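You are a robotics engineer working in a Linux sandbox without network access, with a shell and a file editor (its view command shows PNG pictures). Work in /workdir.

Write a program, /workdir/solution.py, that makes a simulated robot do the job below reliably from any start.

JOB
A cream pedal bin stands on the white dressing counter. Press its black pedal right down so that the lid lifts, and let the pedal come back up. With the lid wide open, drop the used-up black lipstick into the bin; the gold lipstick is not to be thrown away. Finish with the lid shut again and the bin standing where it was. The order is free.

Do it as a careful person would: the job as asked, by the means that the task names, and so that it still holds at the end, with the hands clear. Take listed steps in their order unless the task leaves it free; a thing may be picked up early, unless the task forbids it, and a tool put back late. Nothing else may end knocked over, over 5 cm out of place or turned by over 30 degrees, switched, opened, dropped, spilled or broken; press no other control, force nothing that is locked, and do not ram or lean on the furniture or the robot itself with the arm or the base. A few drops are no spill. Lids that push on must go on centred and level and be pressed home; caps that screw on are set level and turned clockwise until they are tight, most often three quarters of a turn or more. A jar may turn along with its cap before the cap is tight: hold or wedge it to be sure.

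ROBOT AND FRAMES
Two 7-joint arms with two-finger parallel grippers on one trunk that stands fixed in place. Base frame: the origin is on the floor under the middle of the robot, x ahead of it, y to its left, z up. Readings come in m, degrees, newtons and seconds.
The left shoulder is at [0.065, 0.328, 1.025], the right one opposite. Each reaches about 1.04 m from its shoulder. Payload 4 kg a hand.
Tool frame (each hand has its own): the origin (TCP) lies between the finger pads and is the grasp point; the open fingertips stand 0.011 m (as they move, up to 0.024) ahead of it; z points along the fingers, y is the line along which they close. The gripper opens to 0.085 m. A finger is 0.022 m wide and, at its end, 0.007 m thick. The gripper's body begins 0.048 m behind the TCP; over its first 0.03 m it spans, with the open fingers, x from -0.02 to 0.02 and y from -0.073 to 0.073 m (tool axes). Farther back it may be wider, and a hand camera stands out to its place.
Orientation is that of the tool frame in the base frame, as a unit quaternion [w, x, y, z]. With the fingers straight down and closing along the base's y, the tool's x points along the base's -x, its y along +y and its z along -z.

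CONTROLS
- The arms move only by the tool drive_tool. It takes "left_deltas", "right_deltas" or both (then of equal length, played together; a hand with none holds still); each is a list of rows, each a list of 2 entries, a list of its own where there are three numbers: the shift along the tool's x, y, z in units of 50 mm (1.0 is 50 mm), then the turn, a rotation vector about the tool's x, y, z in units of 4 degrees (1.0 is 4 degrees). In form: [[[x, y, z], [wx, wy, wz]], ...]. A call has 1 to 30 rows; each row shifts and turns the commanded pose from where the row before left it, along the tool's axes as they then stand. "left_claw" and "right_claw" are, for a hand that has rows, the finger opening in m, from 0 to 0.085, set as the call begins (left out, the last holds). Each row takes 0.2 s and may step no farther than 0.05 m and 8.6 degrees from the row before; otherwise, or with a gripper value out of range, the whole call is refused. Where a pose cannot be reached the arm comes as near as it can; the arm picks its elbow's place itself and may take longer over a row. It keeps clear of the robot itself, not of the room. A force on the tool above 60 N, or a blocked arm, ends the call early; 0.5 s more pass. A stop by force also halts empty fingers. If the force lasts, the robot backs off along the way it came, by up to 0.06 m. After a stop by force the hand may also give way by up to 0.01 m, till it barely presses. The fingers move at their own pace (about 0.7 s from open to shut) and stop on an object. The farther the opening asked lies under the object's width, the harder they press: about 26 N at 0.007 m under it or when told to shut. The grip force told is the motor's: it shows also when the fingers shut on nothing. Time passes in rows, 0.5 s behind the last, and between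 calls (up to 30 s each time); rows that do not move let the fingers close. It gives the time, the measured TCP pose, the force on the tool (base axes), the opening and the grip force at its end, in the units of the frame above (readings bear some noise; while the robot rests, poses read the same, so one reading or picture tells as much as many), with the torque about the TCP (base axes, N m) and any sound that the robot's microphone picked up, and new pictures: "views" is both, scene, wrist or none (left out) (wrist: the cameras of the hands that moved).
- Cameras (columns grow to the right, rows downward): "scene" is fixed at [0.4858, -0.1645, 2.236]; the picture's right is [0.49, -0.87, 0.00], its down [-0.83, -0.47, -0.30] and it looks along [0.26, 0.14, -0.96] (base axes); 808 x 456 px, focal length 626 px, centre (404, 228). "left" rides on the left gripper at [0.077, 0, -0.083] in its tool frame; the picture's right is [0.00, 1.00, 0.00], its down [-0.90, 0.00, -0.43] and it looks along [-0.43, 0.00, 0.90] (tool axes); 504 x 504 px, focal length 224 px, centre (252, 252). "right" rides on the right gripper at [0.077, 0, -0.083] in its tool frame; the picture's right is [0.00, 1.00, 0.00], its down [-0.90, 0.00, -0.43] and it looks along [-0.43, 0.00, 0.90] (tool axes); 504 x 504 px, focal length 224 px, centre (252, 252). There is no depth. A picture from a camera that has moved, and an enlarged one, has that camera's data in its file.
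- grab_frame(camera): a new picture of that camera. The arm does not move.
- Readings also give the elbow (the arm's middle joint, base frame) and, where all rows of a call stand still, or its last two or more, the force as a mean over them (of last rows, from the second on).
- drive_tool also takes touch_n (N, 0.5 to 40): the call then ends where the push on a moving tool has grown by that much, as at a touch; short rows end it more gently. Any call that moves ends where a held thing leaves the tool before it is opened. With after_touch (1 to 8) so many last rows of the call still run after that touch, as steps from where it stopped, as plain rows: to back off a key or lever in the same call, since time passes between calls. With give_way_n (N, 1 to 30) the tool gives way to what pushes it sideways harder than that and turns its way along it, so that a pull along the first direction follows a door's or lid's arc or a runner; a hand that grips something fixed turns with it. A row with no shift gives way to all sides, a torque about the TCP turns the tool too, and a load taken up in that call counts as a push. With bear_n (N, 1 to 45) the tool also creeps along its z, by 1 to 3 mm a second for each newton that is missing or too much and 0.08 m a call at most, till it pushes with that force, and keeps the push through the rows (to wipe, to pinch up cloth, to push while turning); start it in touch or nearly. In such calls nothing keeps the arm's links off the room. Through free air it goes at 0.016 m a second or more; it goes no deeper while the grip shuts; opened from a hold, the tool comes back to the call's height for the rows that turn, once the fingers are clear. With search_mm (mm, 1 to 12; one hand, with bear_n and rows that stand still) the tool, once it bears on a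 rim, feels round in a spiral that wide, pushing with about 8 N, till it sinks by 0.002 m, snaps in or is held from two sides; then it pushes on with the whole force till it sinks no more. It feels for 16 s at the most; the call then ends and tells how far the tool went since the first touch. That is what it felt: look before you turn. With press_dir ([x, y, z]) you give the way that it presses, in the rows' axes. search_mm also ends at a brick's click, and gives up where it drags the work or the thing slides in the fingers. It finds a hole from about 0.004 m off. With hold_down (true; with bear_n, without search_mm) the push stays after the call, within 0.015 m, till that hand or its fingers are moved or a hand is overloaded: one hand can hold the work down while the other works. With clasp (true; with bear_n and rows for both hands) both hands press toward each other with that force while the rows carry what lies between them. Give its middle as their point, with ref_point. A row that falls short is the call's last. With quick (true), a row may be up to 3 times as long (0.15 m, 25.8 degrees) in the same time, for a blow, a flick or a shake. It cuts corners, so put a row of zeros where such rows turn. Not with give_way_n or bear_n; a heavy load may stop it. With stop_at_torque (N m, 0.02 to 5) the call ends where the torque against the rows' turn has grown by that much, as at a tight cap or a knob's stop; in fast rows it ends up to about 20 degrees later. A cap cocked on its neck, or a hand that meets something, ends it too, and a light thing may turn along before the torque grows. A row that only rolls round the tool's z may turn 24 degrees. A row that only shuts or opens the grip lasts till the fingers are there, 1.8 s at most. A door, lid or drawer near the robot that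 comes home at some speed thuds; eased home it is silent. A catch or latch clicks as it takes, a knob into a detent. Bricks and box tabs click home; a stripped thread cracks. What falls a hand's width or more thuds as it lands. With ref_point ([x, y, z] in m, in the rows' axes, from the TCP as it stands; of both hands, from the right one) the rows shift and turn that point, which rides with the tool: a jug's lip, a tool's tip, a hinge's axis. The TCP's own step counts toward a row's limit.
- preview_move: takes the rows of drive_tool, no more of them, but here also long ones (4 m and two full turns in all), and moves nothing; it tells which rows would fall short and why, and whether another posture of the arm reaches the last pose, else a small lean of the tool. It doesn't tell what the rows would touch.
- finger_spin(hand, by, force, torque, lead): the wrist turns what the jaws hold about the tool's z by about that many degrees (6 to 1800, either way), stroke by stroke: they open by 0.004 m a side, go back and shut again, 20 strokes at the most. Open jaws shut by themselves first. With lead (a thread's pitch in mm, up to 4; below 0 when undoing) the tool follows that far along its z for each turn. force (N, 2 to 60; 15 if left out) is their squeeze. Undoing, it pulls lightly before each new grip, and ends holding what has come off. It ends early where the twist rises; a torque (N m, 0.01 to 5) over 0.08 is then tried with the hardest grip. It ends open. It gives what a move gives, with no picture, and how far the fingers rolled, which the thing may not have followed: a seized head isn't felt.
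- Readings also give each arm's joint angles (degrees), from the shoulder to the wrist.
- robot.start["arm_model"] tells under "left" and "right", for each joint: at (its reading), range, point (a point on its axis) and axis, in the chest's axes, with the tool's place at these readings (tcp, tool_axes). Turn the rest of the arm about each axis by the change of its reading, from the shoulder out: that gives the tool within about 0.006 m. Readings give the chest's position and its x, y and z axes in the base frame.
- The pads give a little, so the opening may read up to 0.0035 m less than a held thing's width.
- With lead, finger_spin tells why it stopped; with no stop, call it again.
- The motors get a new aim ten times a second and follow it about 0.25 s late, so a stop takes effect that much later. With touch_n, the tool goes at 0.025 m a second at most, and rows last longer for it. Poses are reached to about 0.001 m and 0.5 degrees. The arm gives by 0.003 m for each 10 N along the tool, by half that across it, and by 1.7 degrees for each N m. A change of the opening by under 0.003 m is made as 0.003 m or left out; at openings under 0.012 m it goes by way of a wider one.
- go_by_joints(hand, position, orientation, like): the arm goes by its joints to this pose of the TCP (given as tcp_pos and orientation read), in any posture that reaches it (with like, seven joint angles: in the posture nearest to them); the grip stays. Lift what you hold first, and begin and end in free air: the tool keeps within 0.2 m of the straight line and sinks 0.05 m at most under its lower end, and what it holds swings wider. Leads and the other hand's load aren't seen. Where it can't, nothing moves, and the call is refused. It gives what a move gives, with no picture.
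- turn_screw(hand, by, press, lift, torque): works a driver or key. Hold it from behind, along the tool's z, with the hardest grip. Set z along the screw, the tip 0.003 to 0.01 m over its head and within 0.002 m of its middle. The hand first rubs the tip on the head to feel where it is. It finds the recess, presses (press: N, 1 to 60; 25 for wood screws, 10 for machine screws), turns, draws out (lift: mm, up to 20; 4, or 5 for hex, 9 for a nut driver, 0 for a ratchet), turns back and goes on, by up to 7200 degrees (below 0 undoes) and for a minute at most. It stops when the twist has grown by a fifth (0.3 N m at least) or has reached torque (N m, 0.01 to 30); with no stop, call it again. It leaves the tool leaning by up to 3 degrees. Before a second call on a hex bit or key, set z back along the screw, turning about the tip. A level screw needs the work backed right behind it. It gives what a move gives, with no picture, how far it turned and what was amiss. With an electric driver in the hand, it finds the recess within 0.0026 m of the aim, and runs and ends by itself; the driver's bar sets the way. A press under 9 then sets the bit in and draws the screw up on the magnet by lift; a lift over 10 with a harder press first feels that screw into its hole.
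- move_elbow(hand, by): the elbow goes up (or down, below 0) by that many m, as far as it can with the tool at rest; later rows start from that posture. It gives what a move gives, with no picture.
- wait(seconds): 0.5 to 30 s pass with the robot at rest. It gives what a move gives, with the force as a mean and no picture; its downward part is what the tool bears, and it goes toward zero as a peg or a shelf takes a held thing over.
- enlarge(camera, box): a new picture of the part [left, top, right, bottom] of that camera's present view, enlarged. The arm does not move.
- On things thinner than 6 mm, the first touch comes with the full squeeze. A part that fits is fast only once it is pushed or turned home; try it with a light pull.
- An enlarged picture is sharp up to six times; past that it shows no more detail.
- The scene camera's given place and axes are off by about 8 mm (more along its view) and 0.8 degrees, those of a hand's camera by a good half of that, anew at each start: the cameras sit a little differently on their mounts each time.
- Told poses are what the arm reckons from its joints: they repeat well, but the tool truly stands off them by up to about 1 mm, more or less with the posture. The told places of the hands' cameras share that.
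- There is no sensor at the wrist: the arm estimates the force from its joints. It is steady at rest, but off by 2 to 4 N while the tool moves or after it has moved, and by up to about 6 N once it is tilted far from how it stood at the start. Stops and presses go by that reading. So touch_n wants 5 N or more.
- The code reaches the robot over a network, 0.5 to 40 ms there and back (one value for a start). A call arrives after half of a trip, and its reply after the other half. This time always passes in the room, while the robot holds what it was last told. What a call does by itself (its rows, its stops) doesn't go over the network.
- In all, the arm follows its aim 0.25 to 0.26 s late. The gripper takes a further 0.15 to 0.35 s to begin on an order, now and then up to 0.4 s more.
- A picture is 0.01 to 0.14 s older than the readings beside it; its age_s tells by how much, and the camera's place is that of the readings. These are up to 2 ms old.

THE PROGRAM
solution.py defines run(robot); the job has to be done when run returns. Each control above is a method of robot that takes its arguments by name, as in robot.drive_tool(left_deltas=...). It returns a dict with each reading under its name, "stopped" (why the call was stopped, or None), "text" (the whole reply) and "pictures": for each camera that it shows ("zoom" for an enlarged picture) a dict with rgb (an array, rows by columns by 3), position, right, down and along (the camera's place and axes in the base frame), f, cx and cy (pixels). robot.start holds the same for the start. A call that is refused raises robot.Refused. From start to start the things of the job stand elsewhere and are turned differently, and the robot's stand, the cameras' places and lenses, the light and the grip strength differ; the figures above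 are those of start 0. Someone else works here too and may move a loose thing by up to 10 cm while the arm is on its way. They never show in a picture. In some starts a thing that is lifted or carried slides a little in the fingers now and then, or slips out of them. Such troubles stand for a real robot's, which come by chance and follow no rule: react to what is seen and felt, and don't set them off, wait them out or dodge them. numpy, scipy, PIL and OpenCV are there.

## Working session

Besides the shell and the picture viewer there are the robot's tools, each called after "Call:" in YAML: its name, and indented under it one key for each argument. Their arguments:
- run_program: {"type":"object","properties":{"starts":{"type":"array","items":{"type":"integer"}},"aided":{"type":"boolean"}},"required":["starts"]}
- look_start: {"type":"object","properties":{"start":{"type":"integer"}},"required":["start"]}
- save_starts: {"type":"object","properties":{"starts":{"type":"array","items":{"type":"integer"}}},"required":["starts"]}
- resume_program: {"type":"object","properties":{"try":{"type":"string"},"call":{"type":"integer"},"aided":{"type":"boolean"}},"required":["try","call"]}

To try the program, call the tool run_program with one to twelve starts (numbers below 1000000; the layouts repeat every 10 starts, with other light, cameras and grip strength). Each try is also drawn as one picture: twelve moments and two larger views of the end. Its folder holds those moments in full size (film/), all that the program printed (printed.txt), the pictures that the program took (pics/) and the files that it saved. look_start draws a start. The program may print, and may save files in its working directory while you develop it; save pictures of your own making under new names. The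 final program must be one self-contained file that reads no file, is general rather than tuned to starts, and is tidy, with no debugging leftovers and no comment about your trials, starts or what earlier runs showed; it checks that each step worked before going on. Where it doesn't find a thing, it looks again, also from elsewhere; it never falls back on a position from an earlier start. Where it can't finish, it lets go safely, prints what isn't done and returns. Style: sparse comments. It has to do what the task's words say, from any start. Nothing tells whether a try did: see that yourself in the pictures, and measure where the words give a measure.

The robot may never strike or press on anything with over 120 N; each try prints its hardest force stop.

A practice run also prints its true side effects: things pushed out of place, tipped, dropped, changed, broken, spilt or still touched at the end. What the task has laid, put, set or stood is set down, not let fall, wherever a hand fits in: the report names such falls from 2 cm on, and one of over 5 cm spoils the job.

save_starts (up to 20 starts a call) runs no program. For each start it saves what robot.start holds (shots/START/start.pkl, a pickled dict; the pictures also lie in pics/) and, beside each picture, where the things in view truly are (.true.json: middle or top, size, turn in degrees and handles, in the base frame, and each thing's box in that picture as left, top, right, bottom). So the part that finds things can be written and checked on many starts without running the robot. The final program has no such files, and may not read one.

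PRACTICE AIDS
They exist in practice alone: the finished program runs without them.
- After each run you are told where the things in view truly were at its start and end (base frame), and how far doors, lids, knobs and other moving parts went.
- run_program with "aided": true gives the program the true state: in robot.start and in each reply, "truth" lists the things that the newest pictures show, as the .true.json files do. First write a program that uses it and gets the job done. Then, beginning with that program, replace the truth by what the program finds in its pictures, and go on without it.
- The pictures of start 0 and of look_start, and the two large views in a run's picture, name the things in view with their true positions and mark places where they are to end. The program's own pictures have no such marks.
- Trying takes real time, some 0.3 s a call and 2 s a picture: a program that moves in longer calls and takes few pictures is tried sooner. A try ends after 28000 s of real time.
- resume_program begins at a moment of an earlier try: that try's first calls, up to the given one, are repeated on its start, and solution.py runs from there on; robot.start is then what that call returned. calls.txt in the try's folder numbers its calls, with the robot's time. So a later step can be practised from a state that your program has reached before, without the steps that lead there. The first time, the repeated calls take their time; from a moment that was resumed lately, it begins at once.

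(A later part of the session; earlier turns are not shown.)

Call:
run_program:
  starts: [40,43,49,42]

```text
start 40: the program ran to its end; ended at 186 s after 89 calls; force stops 0; side effects: none; picture: runs/011_start40/film.png
truly, at the start (base frame, m): pedal middle [0.689, 0.047, 0.839], turned to -0.0 degrees (shut 0.0, open 6.0); pedal bin lid middle [0.795, -0.057, 1.163], turned to -0.0 degrees (shut 0.0, open 94.0); lipstick middle [0.643, 0.134, 0.825], turned 45.0 degrees; pedal bin middle [0.796, -0.058, 0.972], turned -134.0 degrees; straightener arm middle [0.387, 0.457, 0.846], turned to 11.0 degrees (shut 0.0, open 11.0); lipstick cap middle [0.544, 0.233, 0.85], turned 45.0 degrees; hair straightener middle [0.417, 0.488, 0.821], turned -45.0 degrees; heat mat middle [0.417, 0.488, 0.801], turned -45.0 degrees; lipstick middle [0.544, 0.233, 0.825], turned 45.0 degrees; facial steamer switch middle [0.654, 0.328, 0.873], turned to -0.0 degrees (shut 0.0, open 14.0); hair straightener on button middle [0.491, 0.562, 0.84], slid to -0.0 (shut 0.0, open 0.003); facial steamer middle [0.686, 0.403, 0.931], turned -45.0 degrees; lipstick cap middle [0.643, 0.134, 0.85], turned 45.0 degrees
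truly, at the end (base frame, m): pedal middle [0.689, 0.047, 0.839], turned to -0.0 degrees (shut 0.0, open 6.0); pedal bin lid middle [0.795, -0.057, 1.163], turned to -0.0 degrees (shut 0.0, open 94.0); lipstick middle [0.847, -0.101, 0.835], turned 58.0 degrees; pedal bin middle [0.796, -0.058, 0.972], turned -134.0 degrees; straightener arm middle [0.387, 0.457, 0.846], turned to 11.0 degrees (shut 0.0, open 11.0)
truly, parts that move: pedal turns from 0 (shut) to 6 (open) degrees: -0 at the start, -0 to 6.5 on the way, -0 at the end; pedal bin lid turns from 0 (shut) to 94 (open) degrees: -0 at the start, -0 to 94 on the way, -0 at the end; straightener arm turns from 0 (shut) to 11 (open) degrees: 11 at the start, 11 to 11 on the way, 11 at the end; facial steamer switch turns from 0 (shut) to 14 (open) degrees: -0 at the start, -0 to -0 on the way, -0 at the end; hair straightener on button slides from 0 (shut) to 3 (open) mm: -0 at the start, -0 to -0 on the way, -0 at the end; wax warmer dial turns from 0 (shut) to 120 (open) degrees: 0 at the start, 0 to 0 on the way, 0 at the end; nail lamp short timer button slides from 0 (shut) to 3 (open) mm: -0 at the start, -0 to -0 on the way, -0 at the end; medicine cabinet tablet door turns from 0 (shut) to 110 (open) degrees: 0 at the start, 0 to 0 on the way, 0 at the end
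. -0.] awk 0.0 0.0204 None  t=143.9 
[401] swing left [ 32.  37.  15.  45. -26.  42.  10.] off [-0.  0. -0.  0.  0. -0. -0.] awk 0.0 0.0204 None  t=145.1 
[403] darks [None, np.float64(1.0)] 
[406] shift left [-0.001 -0.    -0.042] [0.7891, -0.0624, 1.2069] [-0.4, -0.1, 2.1] [0.14, 0.2, -0.01] 0.0204 None  t=146.3 
[410] grip left 0.045 0.0449  t=147.4 heard: thud
[414] shift left [ 0.001 -0.     0.042] [0.7912, -0.062, 1.247] [0.6, -1.7, 1.9] [0.18, 0.21, 0.22] 0.0449 None  t=149.5 
[415]    plan pushing_lid left cost 117.8 bias 1.6 awk 0.0 gap -0.021 tilt 106 
[416]    plan pushing_lid right cost 1.8 bias 0.8 awk 0.0 gap 0.046 tilt 79 
[416]    plan resting left cost 0.8 bias 0.1 awk 0.0 gap 0.077 tilt 23 
[416] travel left resting cost 0.8 2 
[424] swing left [ 31.   5.  19.  71. -17.  69.  31.] off [-2. -0. -2.  0. -0. -0.  0.] awk 0.0 0.0449 None  t=154.2 
[428] swing left [ 31. -28.  23.  98. -10.  97.  52.] off [-0. -0.  0.  0. -0. -0.  0.] awk 0.0 0.0449 None  t=156.4 
[428] travel right pushing_lid cost 1.8 3 
[433] swing right [10. 18. 25. 75.  7. 76. 51.] off [-1. -0. -1.  0.  0. -0. -0.] awk 0.0 0.0 None  t=159.0 
[438] swing right [ -9.  24.  11.  61. -24.  66.  15.] off [ 1.  0.  1.  0. -1.  0.  0.] awk 0.0 0.0 None  t=161.5 
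[442] swing right [-16.  28.   2.  60. -49.  60.   6.] off [-0. -0. -0.  0.  0. -0.  0.] awk 0.0 0.0 None  t=164.1 
[446] swing right [-25.  31.  -9.  59. -72.  54.  -4.] off [ 0. -0.  0. -0.  0.  0. -1.] awk 0.0 0.0 None  t=166.0 
[450] shift right [ 0.076  0.043 -0.023] [0.8783, -0.2839, 1.3036] [3.5, -1.0, 2.5] [-0.15, 0.39, 0.56] 0.0 None  t=168.3 
[459] shift right [-0.05   0.052  0.009] [0.8285, -0.2325, 1.3118] [3.2, 0.2, 3.2] [-0.32, 0.44, 0.41] 0.0 None  t=172.4 
[466] shift right [-0.038  0.038 -0.001] [0.7904, -0.1937, 1.3105] [3.9, -1.0, 4.3] [-0.31, 0.59, 0.57] 0.0 None  t=175.3 
[469] wait  t=176.8 heard: thud
[474] shift right [ 0.089 -0.09  -0.007] [0.8794, -0.2842, 1.3057] [2.7, -0.6, 1.8] [-0.1, 0.19, 0.41] 0.0 None  t=179.4 
[477] shift right [-0.076 -0.042  0.02 ] [0.8029, -0.326, 1.3259] [3.4, 0.6, 3.8] [-0.3, 0.56, 0.38] 0.0 None  t=181.1 
[478]    plan resting right cost 0.5 bias 0.0 awk 0.0 gap 0.190 tilt 32 
[478] travel right resting cost 0.5 2 
[484] swing right [-39.  26. -13.  68. -47.  77.  -4.] off [ 0. -0.  0.  0. -0. -0.  0.] awk 0.0 0.0 None  t=184.1 
[488] swing right [-53.  20. -15.  77. -23. 100.  -3.] off [ 1. -0.  1.  0. -1.  0.  0.] awk 0.0 0.0 None  t=186.0 
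[488] dark mouth 0.0

start 43: the program ran to its end; ended at 192 s after 90 calls; force stops 0; side effects: none; picture: runs/011_start43/film.png
truly, at the start (base frame, m): pedal middle [0.547, 0.143, 0.839], turned to -0.0 degrees (shut 0.0, open 6.0); pedal bin lid middle [0.666, 0.054, 1.163], turned to -0.0 degrees (shut 0.0, open 94.0); lipstick middle [0.573, 0.205, 0.825], turned 45.0 degrees; pedal bin middle [0.667, 0.053, 0.972], turned -127.0 degrees; lipstick cap middle [0.474, 0.304, 0.85], turned 45.0 degrees; lipstick middle [0.474, 0.304, 0.825], turned 45.0 degrees; facial steamer switch middle [0.583, 0.399, 0.873], turned to -0.0 degrees (shut 0.0, open 14.0); straightener arm middle [0.316, 0.528, 0.846], turned to 11.0 degrees (shut 0.0, open 11.0); lipstick cap middle [0.573, 0.205, 0.85], turned 45.0 degrees; facial steamer middle [0.615, 0.474, 0.931], turned -45.0 degrees; hair straightener middle [0.346, 0.559, 0.821], turned -45.0 degrees; heat mat middle [0.346, 0.559, 0.801], turned -45.0 degrees; hair straightener on button middle [0.421, 0.633, 0.84], slid to -0.0 (shut 0.0, open 0.003)
truly, at the end (base frame, m): pedal middle [0.547, 0.143, 0.839], turned to -0.0 degrees (shut 0.0, open 6.0); pedal bin lid middle [0.666, 0.054, 1.163], turned to -0.0 degrees (shut 0.0, open 94.0); lipstick middle [0.677, 0.056, 0.835], turned -85.0 degrees; pedal bin middle [0.667, 0.053, 0.972], turned -127.0 degrees; lipstick cap middle [0.474, 0.304, 0.85], turned 45.0 degrees; straightener arm middle [0.316, 0.528, 0.846], turned to 11.0 degrees (shut 0.0, open 11.0)
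truly, parts that move: pedal turns from 0 (shut) to 6 (open) degrees: -0 at the start, -0 to 6.5 on the way, -0 at the end; pedal bin lid turns from 0 (shut) to 94 (open) degrees: -0 at the start, -0 to 94 on the way, -0 at the end; facial steamer switch turns from 0 (shut) to 14 (open) degrees: -0 at the start, -0 to -0 on the way, -0 at the end; straightener arm turns from 0 (shut) to 11 (open) degrees: 11 at the start, 11 to 11 on the way, 11 at the end; hair straightener on button slides from 0 (shut) to 3 (open) mm: -0 at the start, -0 to -0 on the way, -0 at the end; wax warmer dial turns from 0 (shut) to 120 (open) degrees: 0 at the start, 0 to 0 on the way, 0 at the end; nail lamp short timer button slides from 0 (shut) to 3 (open) mm: -0 at the start, -0 to -0 on the way, -0 at the end; medicine cabinet tablet door turns from 0 (shut) to 110 (open) degrees: 0 at the start, 0 to 0 on the way, 0 at the end
] darks [np.float64(0.9939393939393939), None] 
[408] shift left [ 0.     0.    -0.095] [0.6756, 0.0606, 1.1533] [-1.1, 0.9, 0.7] [-0.27, 0.01, 0.07] 0.0207 None  t=152.7 
[411] grip left 0.045 0.0448  t=154.0 heard: thud
[416] shift left [-0.    -0.     0.096] [0.6756, 0.0606, 1.2482] [-0.7, 1.1, 0.5] [-0.24, 0.08, 0.11] 0.0448 None  t=156.5 
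[417]    plan pushing_lid left cost 8.4 bias 2.2 awk 0.0 gap 0.007 tilt 126 
[418]    plan pushing_lid right cost 1.3 bias 0.3 awk 0.0 gap 0.044 tilt 88 
[418]    plan resting left cost 0.6 bias 0.0 awk 0.0 gap 0.085 tilt 25 
[418] travel left resting cost 0.6 2 
[425] swing left [-133.   -2. -134.   69.  -17.   89.  -26.] off [11. -0. 11.  0. -1. -0.  0.] awk 0.0 0.0448 None  t=160.8 
[429] swing left [-134.   33. -148.   99.   -5.   97.  -26.] off [ 4.  1.  0.  0.  1. -0. -3.] awk 0.0 0.0448 None  t=163.1 
[429] travel right pushing_lid cost 1.3 3 
[433] swing right [26. 12. 16. 91.  7. 94. 37.] off [-1.  0. -1. -0.  0.  0. -0.] awk 0.0 0.0 None  t=165.3 
[437] swing right [ 16.  18.  18.  78. -22.  90.  36.] off [-1. -0. -2.  0.  1. -0. -0.] awk 0.0 0.0 None  t=167.4 
[440] swing right [  5.  23.  19.  66. -50.  85.  35.] off [-1.  0. -1. -1.  0.  0. -0.] awk 0.0 0.0 None  t=169.6 
[444] swing right [ -4.  29.  21.  54. -79.  81.  34.] off [-2. -0. -4. -0.  2. -1. -1.] awk 0.0 0.0 None  t=171.7 
[447] swing right [ -6.  38.  19.  53. -99.  83.  42.] off [ 0.  0.  1. -0. -0.  0. -0.] awk 0.0 0.0 None  t=173.5 
[450] shift right [ 0.054  0.073 -0.005] [0.8146, -0.127, 1.3449] [-4.3, -4.2, -2.8] [0.41, -0.39, -0.16] 0.0 None  t=175.0 
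[459] shift right [-0.067  0.049  0.008] [0.7481, -0.0773, 1.3511] [-2.4, -3.6, -2.4] [0.31, -0.42, -0.04] 0.0 None  t=179.0 
[468] shift right [-0.053  0.039 -0.004] [0.6948, -0.0385, 1.3476] [-1.5, -3.7, -0.9] [0.13, -0.2, -0.05] 0.0 None  t=182.2 
[470] wait  t=183.7 heard: thud
[474] shift right [ 0.12  -0.089 -0.004] [0.8145, -0.1281, 1.3427] [-3.7, -3.3, -1.3] [0.27, -0.28, -0.3] 0.0 None  t=185.9 
[477] shift right [-0.053 -0.071  0.006] [0.7612, -0.1991, 1.3493] [-1.8, -3.2, -1.5] [0.01, -0.32, 0.09] 0.0 None  t=187.4 
[478]    plan resting right cost 0.5 bias 0.0 awk 0.0 gap 0.179 tilt 64 
[478] travel right resting cost 0.5 2 
[482] swing right [-12.  13.  27.  71. -78.  87.  47.] off [ 0.  0.  0.  0. -0.  0.  0.] awk 0.0 0.0 None  t=189.6 
[486] swing right [-17. -11.  35.  89. -57.  92.  51.] off [-2.  0. -1.  0. -1.  1.  1.] awk 0.0 0.0 None  t=191.5 
[486] dark mouth 0.0

start 49: the program ran to its end; ended at 225 s after 98 calls; force stops 0; side effects: none; picture: runs/011_start49/film.png
truly, at the start (base frame, m): pedal middle [0.755, -0.389, 0.839], turned to -0.0 degrees (shut 0.0, open 6.0); pedal bin lid middle [0.667, -0.269, 1.163], turned to -0.0 degrees (shut 0.0, open 94.0); pedal bin middle [0.667, -0.268, 0.972], turned 36.0 degrees; gel polish pot middle [0.403, -0.474, 0.809], turned -45.0 degrees; nail brush middle [0.395, -0.579, 0.88], turned -56.0 degrees; brush pot middle [0.41, -0.594, 0.84], turned -45.0 degrees
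truly, at the end (base frame, m): pedal middle [0.755, -0.389, 0.839], turned to -0.0 degrees (shut 0.0, open 6.0); pedal bin lid middle [0.667, -0.269, 1.163], turned to -0.0 degrees (shut 0.0, open 94.0); lipstick middle [0.734, -0.262, 0.835], turned -89.0 degrees; pedal bin middle [0.667, -0.268, 0.972], turned 36.0 degrees; nail brush middle [0.395, -0.579, 0.88], turned -56.0 degrees; brush pot middle [0.41, -0.594, 0.84], turned -45.0 degrees; gel polish pot middle [0.403, -0.474, 0.809], turned -45.0 degrees
truly, parts that move: pedal turns from 0 (shut) to 6 (open) degrees: -0 at the start, -0 to 6.5 on the way, -0 at the end; pedal bin lid turns from 0 (shut) to 94 (open) degrees: -0 at the start, -0 to 94 on the way, -0 at the end; nail lamp long timer button slides from 0 (shut) to 3 (open) mm: -0 at the start, -0 to -0 on the way, -0 at the end; eye shadow compact lid turns from 0 (shut) to 125 (open) degrees: -0 at the start, -0 to -0 on the way, -0 at the end; wax warmer dial turns from 0 (shut) to 120 (open) degrees: 0 at the start, 0 to 0 on the way, 0 at the end; nail lamp short timer button slides from 0 (shut) to 3 (open) mm: -0 at the start, -0 to -0 on the way, -0 at the end; facial steamer switch turns from 0 (shut) to 14 (open) degrees: -0 at the start, -0 to -0 on the way, -0 at the end; straightener arm turns from 0 (shut) to 11 (open) degrees: 11 at the start, 11 to 11 on the way, 11 at the end
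  56.  51.  21.   7.  50. -48.] off [-0. -1. -4.  1.  5. -0. -1.] awk 0.0 0.0204 None  t=178.6 
[492] swing right [ 59.  41.  46.  16.  -2.  21. -13.] off [-1.  0. -2. -1.  2.  0. -0.] awk 0.0 0.0204 None  t=181.3 
[501] swing right [ 42.  35.  55.  16. -15.  57. -34.] off [-0. -1. -5.  1.  5. -1. -1.] awk 0.0 0.0204 None  t=184.0 
[508] swing right [ 27.  29.  66.  16. -30.  94. -55.] off [-0. -1. -6.  1.  5. -1. -1.] awk 0.0 0.0204 None  t=186.5 
[519] swing right [ 20.  29.  44.  41. -33.  90.   5.] off [-0.  0.  0. -0. -0.  0.  0.] awk 0.0 0.0204 None  t=190.3 
[521] darks [np.float64(0.9942857142857143), None] 
[527] shift right [ 0.001 -0.    -0.116] [0.6821, -0.2697, 1.1332] [1.2, 1.3, -0.1] [-0.19, 0.08, 0.16] 0.0204 None  t=192.2 
[530] grip right 0.045 0.0451  t=193.3 heard: thud
[537] shift right [-0.001  0.     0.116] [0.6805, -0.2692, 1.2489] [2.3, 1.5, -1.5] [-0.14, 0.25, 0.07] 0.0451 None  t=196.1 
[538]    plan pushing_lid left cost 0.5 bias 0.2 awk 0.0 gap 0.051 tilt 63 
[539]    plan pushing_lid right cost 0.7 bias 0.1 awk 0.0 gap 0.049 tilt 48 
[539]    plan resting right cost 0.6 bias 0.0 awk 0.0 gap 0.161 tilt 23 
[539] travel right resting cost 0.6 2 
[546] swing right [ 11.  16.  56.  68. -10.  94.  16.] off [-1. -1. -2.  0.  1. -0. -1.] awk 0.0 0.0451 None  t=200.5 
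[551] swing right [ 1.  4. 66. 95. 14. 99. 27.] off [-4. -0. -5. -0.  0.  0. -1.] awk 0.0 0.0451 None  t=202.5 
[554] grip left 0.0 0.0  t=204.0 
[557] travel left pushing_lid cost 0.5 2 
[563] swing left [ 18.   0.  -3.  73. -31.  51.  12.] off [-4.  0. -5. -0.  1. -0. -0.] awk 0.0 0.0 None  t=207.4 
[567] shift left [ 0.014 -0.081 -0.036] [0.5424, -0.0615, 1.3559] [0.2, 1.2, -1.1] [0.03, -0.06, -0.13] 0.0 None  t=209.1 
[579] shift left [ 0.053 -0.071  0.009] [0.5956, -0.1328, 1.3653] [-2.8, 0.5, 0.9] [0.17, -0.13, 0.3] 0.0 None  t=213.2 
[589] shift left [ 0.04  -0.055 -0.006] [0.6356, -0.1887, 1.3594] [0.2, 1.7, 0.6] [0.1, 0.1, -0.06] 0.0 None  t=216.5 
[592] wait  t=218.0 heard: thud
[596] shift left [-0.092  0.126 -0.003] [0.5429, -0.0621, 1.3558] [0.1, -0.3, -1.0] [0.19, -0.06, 0.09] 0.0 None  t=220.1 
[601] shift left [-0.013  0.082  0.036] [0.5313, 0.0195, 1.3916] [-1.7, 1.3, -0.2] [0.05, -0.22, 0.0] 0.0 None  t=222.3 
[601]    plan resting left cost 0.3 bias 0.0 awk 0.0 gap 0.190 tilt 34 
[601] travel left resting cost 0.3 2 
[607] swing left [  8. -22.   2.  84.  -4.  84.  24.] off [ 0. -0.  0.  0. -0. -0.  0.] awk 0.0 0.0 None  t=225.2 
[608] dark mouth 0.0

start 42: the program ran to its end; ended at 179 s after 78 calls; force stops 0; side effects: none; picture: runs/011_start42/film.png
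truly, at the start (base frame, m): pedal middle [0.561, -0.308, 0.839], turned to -0.0 degrees (shut 0.0, open 6.0); pedal bin lid middle [0.665, -0.202, 1.163], turned to -0.0 degrees (shut 0.0, open 94.0); lipstick middle [0.912, -0.007, 0.825], turned -45.0 degrees; pedal bin middle [0.666, -0.201, 0.972], turned -44.0 degrees; nail brush middle [0.466, -0.437, 0.88], turned -56.0 degrees; brush pot middle [0.481, -0.453, 0.84], turned -45.0 degrees; gel polish pot middle [0.474, -0.332, 0.809], turned -45.0 degrees; face cream lid middle [0.375, -0.587, 0.847], turned -135.0 degrees; face cream jar middle [0.375, -0.587, 0.825], turned -135.0 degrees
truly, at the end (base frame, m): pedal middle [0.561, -0.308, 0.839], turned to -0.0 degrees (shut 0.0, open 6.0); pedal bin lid middle [0.665, -0.202, 1.163], turned to -0.0 degrees (shut 0.0, open 94.0); lipstick middle [0.675, -0.136, 0.835], turned 156.0 degrees; pedal bin middle [0.666, -0.201, 0.972], turned -44.0 degrees; face cream lid middle [0.375, -0.587, 0.847], turned -135.0 degrees; face cream jar middle [0.375, -0.587, 0.825], turned -135.0 degrees; nail brush middle [0.466, -0.437, 0.88], turned -56.0 degrees
truly, parts that move: pedal turns from 0 (shut) to 6 (open) degrees: -0 at the start, -0 to 6.5 on the way, -0 at the end; pedal bin lid turns from 0 (shut) to 94 (open) degrees: -0 at the start, -0 to 94 on the way, -0 at the end; nail lamp long timer button slides from 0 (shut) to 3 (open) mm: -0 at the start, -0 to -0 on the way, -0 at the end; medicine cabinet tablet door turns from 0 (shut) to 110 (open) degrees: 0 at the start, 0 to 0 on the way, 0 at the end; eye shadow compact lid turns from 0 (shut) to 125 (open) degrees: -0 at the start, -0 to -0 on the way, -0 at the end; nail lamp short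 timer button slides from 0 (shut) to 3 (open) mm: -0 at the start, -0 to -0 on the way, -0 at the end; dresser make-up drawer slides from 0 (shut) to 370 (open) mm: 0 at the start, 0 to 0 on the way, 0 at the end; wax warmer dial turns from 0 (shut) to 120 (open) degrees: 0 at the start, 0 to 0 on the way, 0 at the end
0 
[361] shift left [ 0.038 -0.034 -0.055] [0.9116, -0.0065, 0.839] [-1.0, 1.0, 0.3] [-0.14, -0.12, -0.55] 0.0698 None  t=128.5 
[364] grip left 0.0 0.0203  t=130.1 
[372] shift left [-0.046  0.047  0.073] [0.8644, 0.0404, 0.9112] [0.4, 0.3, -0.1] [0.07, -0.08, -0.52] 0.0203 None  t=132.6 
[380] shift left [ 0.014 -0.031  0.209] [0.879, 0.0086, 1.1195] [-1.2, 1.7, 0.2] [-0.13, -0.09, -0.55] 0.0203 None  t=135.5 
[381] travel left dropping cost 1.0 4 
[390] swing left [ 19.  44. -22.  16.   2.  13.  -4.] off [ 1. -0.  5.  0. -7. -0.  2.] awk 0.0 0.0203 None  t=138.8 
[400] swing left [ 30.  37. -25.  16. -14.  51.  47.] off [-1.  0. -3.  0.  2. -0. -1.] awk 0.0 0.0203 None  t=142.1 
[405] swing left [ 25.  39. -26.  41.  -2.  51.  27.] off [ 0. -0.  1.  0. -1. -0.  1.] awk 0.0 0.0203 None  t=143.8 
[407] darks [np.float64(1.0), np.float64(1.0)] 
[411] shift left [-0.    -0.001 -0.049] [0.6536, -0.1995, 1.1999] [0.5, -0.3, 0.6] [0.15, 0.16, -0.45] 0.0203 None  t=145.3 
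[414] grip left 0.045 0.0452  t=146.6 heard: thud
[418] shift left [0.001 0.001 0.049] [0.6545, -0.1978, 1.2482] [-1.4, -0.8, 2.6] [0.43, 0.06, -0.27] 0.0452 None  t=148.9 
[419]    plan pushing_lid left cost 0.6 bias 0.2 awk 0.0 gap 0.047 tilt 76 
[421]    plan pushing_lid right cost 3.3 bias 1.3 awk 0.0 gap 0.033 tilt 88 
[428] grip left 0.0 0.0  t=153.3 
[430] travel left pushing_lid cost 0.6 3 
[435] swing left [ 12.  21. -40.  35. -18.  47.  46.] off [-0.  0. -1. -0.  2.  0. -0.] awk 0.0 0.0 None  t=156.9 
[440] swing left [-14.  37. -37.  42. -35.  51.  16.] off [-0.  0. -1. -0.  1.  0. -0.] awk 0.0 0.0 None  t=159.9 
[445] shift left [ 0.016 -0.086 -0.025] [0.7915, 0.004, 1.3459] [1.4, 0.5, 0.7] [-0.02, 0.06, -0.73] 0.0 None  t=162.2 
[457] shift left [-0.063 -0.066  0.011] [0.7296, -0.0623, 1.3571] [0.3, 1.2, 0.5] [0.08, 0.05, -0.63] 0.0 None  t=166.5 
[466] shift left [-0.047 -0.048 -0.006] [0.6833, -0.1099, 1.351] [-0.1, -0.3, 1.3] [0.29, 0.09, -0.62] 0.0 None  t=169.7 
[469] wait  t=171.2 heard: thud
[474] shift left [ 0.108  0.114 -0.004] [0.7909, 0.0027, 1.3475] [0.6, -0.7, -0.2] [-0.03, -0.06, -0.62] 0.0 None  t=173.3 
[478] shift left [-0.015  0.087  0.023] [0.7767, 0.0895, 1.3701] [-0.3, -0.1, 1.7] [0.18, 0.1, -0.56] 0.0 None  t=175.6 
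[479]    plan resting left cost 0.4 bias 0.0 awk 0.0 gap 0.190 tilt 7 
[479] travel left resting cost 0.4 2 
[485] swing left [-27.   7. -28.  86.  -4.  88.  12.] off [ 1. -0.  2.  1. -0. -0.  0.] awk 0.0 0.0 None  t=178.6 
[486] dark mouth 0.0
```

```bash
cd /workdir && ls && ls runs && cat build.sh && wc -l src/*.py solution.py
```

```text
__pycache__
base.py
build.sh
dev.py
exp.py
exp_press.py
kin.py
layouts.py
lib.py
mont.py
o1
o2
pics
runs
shots
solution.py
src
src_old
start0
stub_solution.py
t10.py
t11.py
t12.py
t13.py
t14.py
t15.py
t16.py
t17.py
t18.py
t19.py
t2.py
t3.py
t4.py
t5.py
t6.py
t7.py
t8.py
t9.py
tr.py
vis.py
002_start9
003_start1
004_start4
005_start4
006_start0
006_start1
006_start2
006_start3
006_start5
006_start6
006_start7
006_start8
006_start9
007_start5
009_start4
010_start4
011_start40
011_start42
011_start43
011_start49
#!/bin/bash
# build.sh dev | final
cd /workdir
if [ "$1" = final ]; then cat src/a_geo.py src/b_see.py src/c_plan.py src/d_body.py src/e_job.py | grep -v '#DEV' > solution.py
else cat src/a_geo.py src/dev_log.py src/b_see.py src/c_plan.py src/d_body.py src/e_job.py $2 > solution.py; fi
python -m py_compile solution.py && wc -l solution.py
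   225 src/a_geo.py
   271 src/b_see.py
    11 src/b_stub.py
   241 src/c_plan.py
   188 src/d_body.py
    13 src/dev_log.py
   300 src/e_job.py
  1238 solution.py
  2487 total
```

```bash
cd /workdir && cat src/a_geo.py src/dev_log.py
```

```text
"""Open the pedal bin by its pedal, drop the black lipstick in and shut the lid again."""
import copy
from collections import namedtuple

import cv2
import numpy as np
from scipy.spatial import cKDTree
from scipy.spatial.transform import Rotation

HANDS = ("left", "right")
UP = np.array([0.0, 0.0, 1.0])

# Sizes of the furniture and the things (m, degrees).
TOP, DEPTH = 0.80, 0.60
CUPBOARD_FRONT, CUPBOARD_BOTTOM = 0.43, 1.18
BIN_R, RIM, DOME = 0.125, 1.149, 0.033
PEDAL_TOP, PEDAL_MID, PEDAL_TRAVEL = 0.844, 0.152, 0.027
LID_LIFTED, LID_WIDE = 67.0, 94.0
SHUT, WIDE, ANYWHERE = (0.0,), (LID_WIDE,), (0.0, 22.0, 45.0, LID_LIFTED, LID_WIDE)
STICK_R, STICK_LEN = 0.0105, 0.072

TIP = 0.012  # the ball that stands for the shut fingertips lies this far ahead of the TCP
CAMERA = np.array([0.077, 0.0, -0.083])
PADS, FINGERS = 4, 10  # so many of the hand's first balls are its pads, and its whole fingers
DROP_OPENING = 0.045
HOVER, ENTRY, END = 0, 5, 9  # steps of a tool path

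rng = np.random.default_rng(1)


class Setback(Exception):
    """A step did not work out; it may be tried again."""


class Slip(Setback):
    """The lipstick has left the fingers."""


def unit(v):
    v = np.asarray(v, float)
    return v / np.linalg.norm(v, axis=-1, keepdims=True)


def apart(a, b):
    """Distance as seen from above."""
    return np.linalg.norm((a - b)[..., :2], axis=-1)


def heading(angle):
    return np.stack([np.cos(angle), np.sin(angle), np.zeros_like(angle)], -1)


def leaning(azimuth, tilt):
    """Direction that leans from straight down by tilt, toward azimuth."""
    return heading(azimuth) * np.sin(tilt)[..., None] - UP * np.cos(tilt)[..., None]


def outside(*excess):
    """Signed distance to a box-like solid, from the excess along each of its axes."""
    excess = np.broadcast_arrays(*excess)
    return np.sqrt(sum(np.maximum(e, 0) ** 2 for e in excess)) + np.minimum(np.maximum.reduce(excess), 0)


def line(a, b, steps):
    """Points after a, up to b; the steps run along the last axis but one."""
    s = np.linspace(0, 1, steps + 1)[1:, None]
    return a[..., None, :] * (1 - s) + b[..., None, :] * s


def hand_balls(opening, loaded=False):
    """Rows of x, y, z, radius in the tool frame that cover the gripper and the wrist."""
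    w, k = opening / 2, opening / 0.085
    tip = TIP - 0.013 * k * k
    near, far = np.array([w + 0.019, -0.028 - 0.013 * k]), np.array([0.049 + 0.013 * k, -0.062 - 0.022 * k])
    balls = [(0, s * (w + 0.004), z, 0.0125) for z in (tip, tip - 0.02) for s in (-1, 1)]
    balls += [(0, s * y, z, 0.019) for y, z in (near, (near + far) / 2, far) for s in (-1, 1)]
    balls += [(0, s * 0.018, -0.075, 0.028) for s in (-1, 1)]
    balls += [(0.066, y, -0.149, 0.024) for y in (-0.028, 0, 0.028)]
    balls += [(0.08, 0, -0.096, 0.024), (0.052, 0, -0.11, 0.016), (-0.04, 0, -0.1, 0.026)]
    balls += [(0, 0, z, 0.042) for z in (-0.12, -0.16, -0.2, -0.24)]
    return np.array(balls + [(0, 0, -0.275, 0.052), (0, 0, -0.31, 0.062)] + [(0, 0, 0, 0.045)] * loaded)


class Arm:
    def __init__(self, model, chest, axes):
        self.at = np.radians(model["at"])
        self.low, self.high = np.radians(model["range"]).T
        self.points = np.array(model["point"]) @ axes + chest
        self.axes = unit(np.array(model["axis"]) @ axes)
        self.tcp = np.array(model["tcp"]) @ axes + chest
        self.frame = Rotation.from_matrix((np.array(model["tool_axes"]) @ axes).T).as_matrix()
        self.shoulder = self.points[1]
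        self.cross = np.cross(np.eye(3), self.axes[:, None, :])
        self.cross2 = self.cross @ self.cross
        self.shunned = []

    def forward(self, q):
        """Tool places and frames, joint points and joint axes for rows of joint angles."""
        turn = (q - self.at)[:, :, None, None]
        R, shift = np.tile(np.eye(3), (len(q), 1, 1)), np.zeros((len(q), 3))
        points, axes = np.zeros((2, len(q), 7, 3))
        for i in range(7):
            points[:, i], axes[:, i] = R @ self.points[i] + shift, R @ self.axes[i]
            R = R @ (np.eye(3) + np.sin(turn[:, i]) * self.cross[i] + (1 - np.cos(turn[:, i])) * self.cross2[i])
            shift = points[:, i] - R @ self.points[i]
        return R @ self.tcp + shift, R @ self.frame, points, axes

    def inverse(self, p, R, q, rounds):
        """Joint angles near q that reach the poses, and what is left of the error."""
        for _ in range(rounds):
            p0, R0, points, axes = self.forward(q)
            twist = Rotation.from_matrix(R @ R0.transpose(0, 2, 1)).as_rotvec()
            error = np.hstack([p - p0, 0.3 * twist])
            Jt = np.concatenate([np.cross(axes, p0[:, None] - points), 0.3 * axes], 2)
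            step = (Jt @ np.linalg.solve(Jt.transpose(0, 2, 1) @ Jt + 1e-4 * np.eye(6), error[..., None]))[..., 0]
            step /= np.maximum(1, np.abs(step).max(1, keepdims=True) / 0.5)
            q = np.clip(q + step, self.low + 0.1, self.high - 0.1)
        return q, np.linalg.norm(error, axis=1)

    def balls(self, q, hand):
        """Centres and radii of the hand's balls, followed by those of forearm and upper arm."""
        p, R, points, _ = self.forward(q)
        centres = [p[:, None] + hand[:, :3] @ R.transpose(0, 2, 1),
                   line(points[:, 5], points[:, 3], 5), line(points[:, 3], points[:, 1], 5)]
        radii = [0.052, 0.046, 0.05, 0.062, 0.075, 0.062, 0.055, 0.055, 0.062, 0.075]
        return np.concatenate(centres, 1), np.concatenate([hand[:, 3], radii])

    def awkwardness(self, q):
        """Cost of postures with the elbow swung far down, which the arm won't take, or like one that has failed."""
        points = self.forward(q)[2] - self.shoulder
        axis = unit(points[:, 5])
        cosine = np.sum(unit(np.cross(axis, points[:, 3])) * unit(np.cross(axis, UP)), 1)
        cost = 6 * np.maximum(0, np.arccos(np.clip(cosine, -1, 1)) - 0.95)
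        return cost + sum(10 * np.maximum(0, 1 - np.linalg.norm(q - bad, axis=1)) for bad in self.shunned)


class Bin:
    def __init__(self, x, y, yaw):
        self.pose = np.array([x, y, yaw])
        self.centre = np.array([x, y, 0.0])
        self.front = heading(yaw)
        self.side = np.cross(UP, self.front)
        self.axes = np.array([self.front, self.side, UP])
        self.pedal = self.point(PEDAL_MID, 0, PEDAL_TOP)

    def point(self, front, side, z):
        return self.centre + np.stack(np.broadcast_arrays(front, side, z), -1) @ self.axes

    def lid_point(self, angle, along, side, above):
        """Point of the lid, measured from its hinge and from its underside."""
        c, s = np.cos(np.radians(angle)), np.sin(np.radians(angle))
        return self.point(along * c - above * s - BIN_R, side, RIM + along * s + above * c)

    def local(self, X):
        return np.moveaxis((X - self.centre) @ self.axes.T, -1, 0)

    def body_distance(self, X):
        a, b, z = self.local(X)
        radius = np.hypot(a, b)
        wall = outside(np.abs(radius - BIN_R + 0.005) - 0.005, z - RIM)
        return np.minimum(wall, outside(radius - BIN_R, z - RIM + 0.15))

    def pedal_distance(self, X):
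        a, b, z = self.local(X)
        return outside(np.abs(a - PEDAL_MID) - 0.025, np.abs(b) - 0.046, z - PEDAL_TOP)

    def lid_distance(self, X, angle):
        a, b, z = self.local(X)
        c, s = np.cos(np.radians(angle)), np.sin(np.radians(angle))
        along, above = (a + BIN_R) * c + (z - RIM) * s, (z - RIM) * c - (a + BIN_R) * s
        radius = np.hypot(along - BIN_R, b)
        dome = DOME * np.sqrt(1 - 0.9 * np.minimum(radius / BIN_R, 1) ** 2)
        tab = outside(np.abs(along - 0.25) - 0.018, np.abs(b) - 0.037, np.abs(above) - 0.004)
        return np.minimum(tab, outside(radius - BIN_R, np.maximum(above - dome, -above)))


class Stick:
    """The lipstick: standing, or lying with its axis toward yaw."""

    def __init__(self, x, y, yaw, lying):
        self.yaw, self.lying = yaw, lying
        self.centre = np.array([x, y, TOP + (STICK_R if lying else STICK_LEN / 2)])
        self.axis = heading(yaw) if lying else UP

    def distance(self, X):
        along = (X - self.centre) @ self.axis
        radius = np.linalg.norm(X - self.centre - along[..., None] * self.axis, axis=-1)
        return outside(radius - STICK_R, np.abs(along) - STICK_LEN / 2)


class Room:
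    """What the arms have to keep clear of."""

    def __init__(self, pedal_bin, inward, edge, doubt=0.0):
        self.bin, self.inward, self.edge, self.doubt = pedal_bin, inward, edge, doubt
        self.lids = SHUT
        self.stick = None
        self.set_clutter(np.zeros((0, 3)))

    def set_clutter(self, points):
        self.points = np.unique(np.round(points / 0.006), axis=0) * 0.006
        filled = np.vstack([self.points - UP * down for down in np.arange(0, 0.3, 0.018)])
        self.clutter = cKDTree(filled[filled[:, 2] > TOP])

    def over(self, X):
        """How far behind the counter's front edge."""
        return X @ self.inward - self.edge

    def gap(self, C, r, lids, low=False, aim=None):
        """Least gap of the balls; unless low, all the space that things on the counter could fill is avoided."""
        over, z = self.over(C), C[..., 2]
        parts = [self.bin.body_distance(C)] + [self.bin.lid_distance(C, angle) for angle in lids]
        gaps = [np.minimum.reduce(parts) - self.doubt, DEPTH - over, outside(CUPBOARD_FRONT - over, CUPBOARD_BOTTOM - z),
                np.hypot(C[..., 0] + 0.02, C[..., 1]) - 0.06, outside(C[..., 0] - 0.2, z - 0.76)]
        if not low:
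            return (np.minimum.reduce(gaps + [outside(-over, z - 0.93 - 0.45 * np.maximum(over, 0))]) - r).min(-1)
        if aim != "pedal":
            gaps.append(self.bin.pedal_distance(C))
        if aim != "stick" and self.stick:
            gaps.append(self.stick.distance(C))
        near, clutter = z < 1.15, np.full(z.shape, np.inf)
        clutter[near] = self.clutter.query(C[near], distance_upper_bound=0.11)[0]
        # The counter's height is known well, so it needs less of a margin.
        counter = 2 * (outside(-over, z - TOP) - r) + 0.005
        return np.minimum(np.minimum.reduce(gaps + [clutter]) - r, counter).min(-1)

import time as _time
_t0=_time.time()
def log(*a,state=None):
    extra=''
    if state is not None:
        known=('time','left_','right_','chest','left j','right j')
        extra=' t=%s '%state['time']+' | '.join(l for l in state['text'].split('\n') if not l.startswith(known))
    with np.printoptions(precision=3,suppress=True,linewidth=200): print('[%3d]'%(_time.time()-_t0),*a,extra)
def dev_truth(job):
    if 'truth' in job.body.robot.start:
        o=job.body.robot.grab_frame(camera='scene')
        print('   TRUTH',[(t['name'],t.get('now',t['centre'])) for t in o.get('truth',[]) if 'pedal' in t['name'] or t['name']=='lipstick'])
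```

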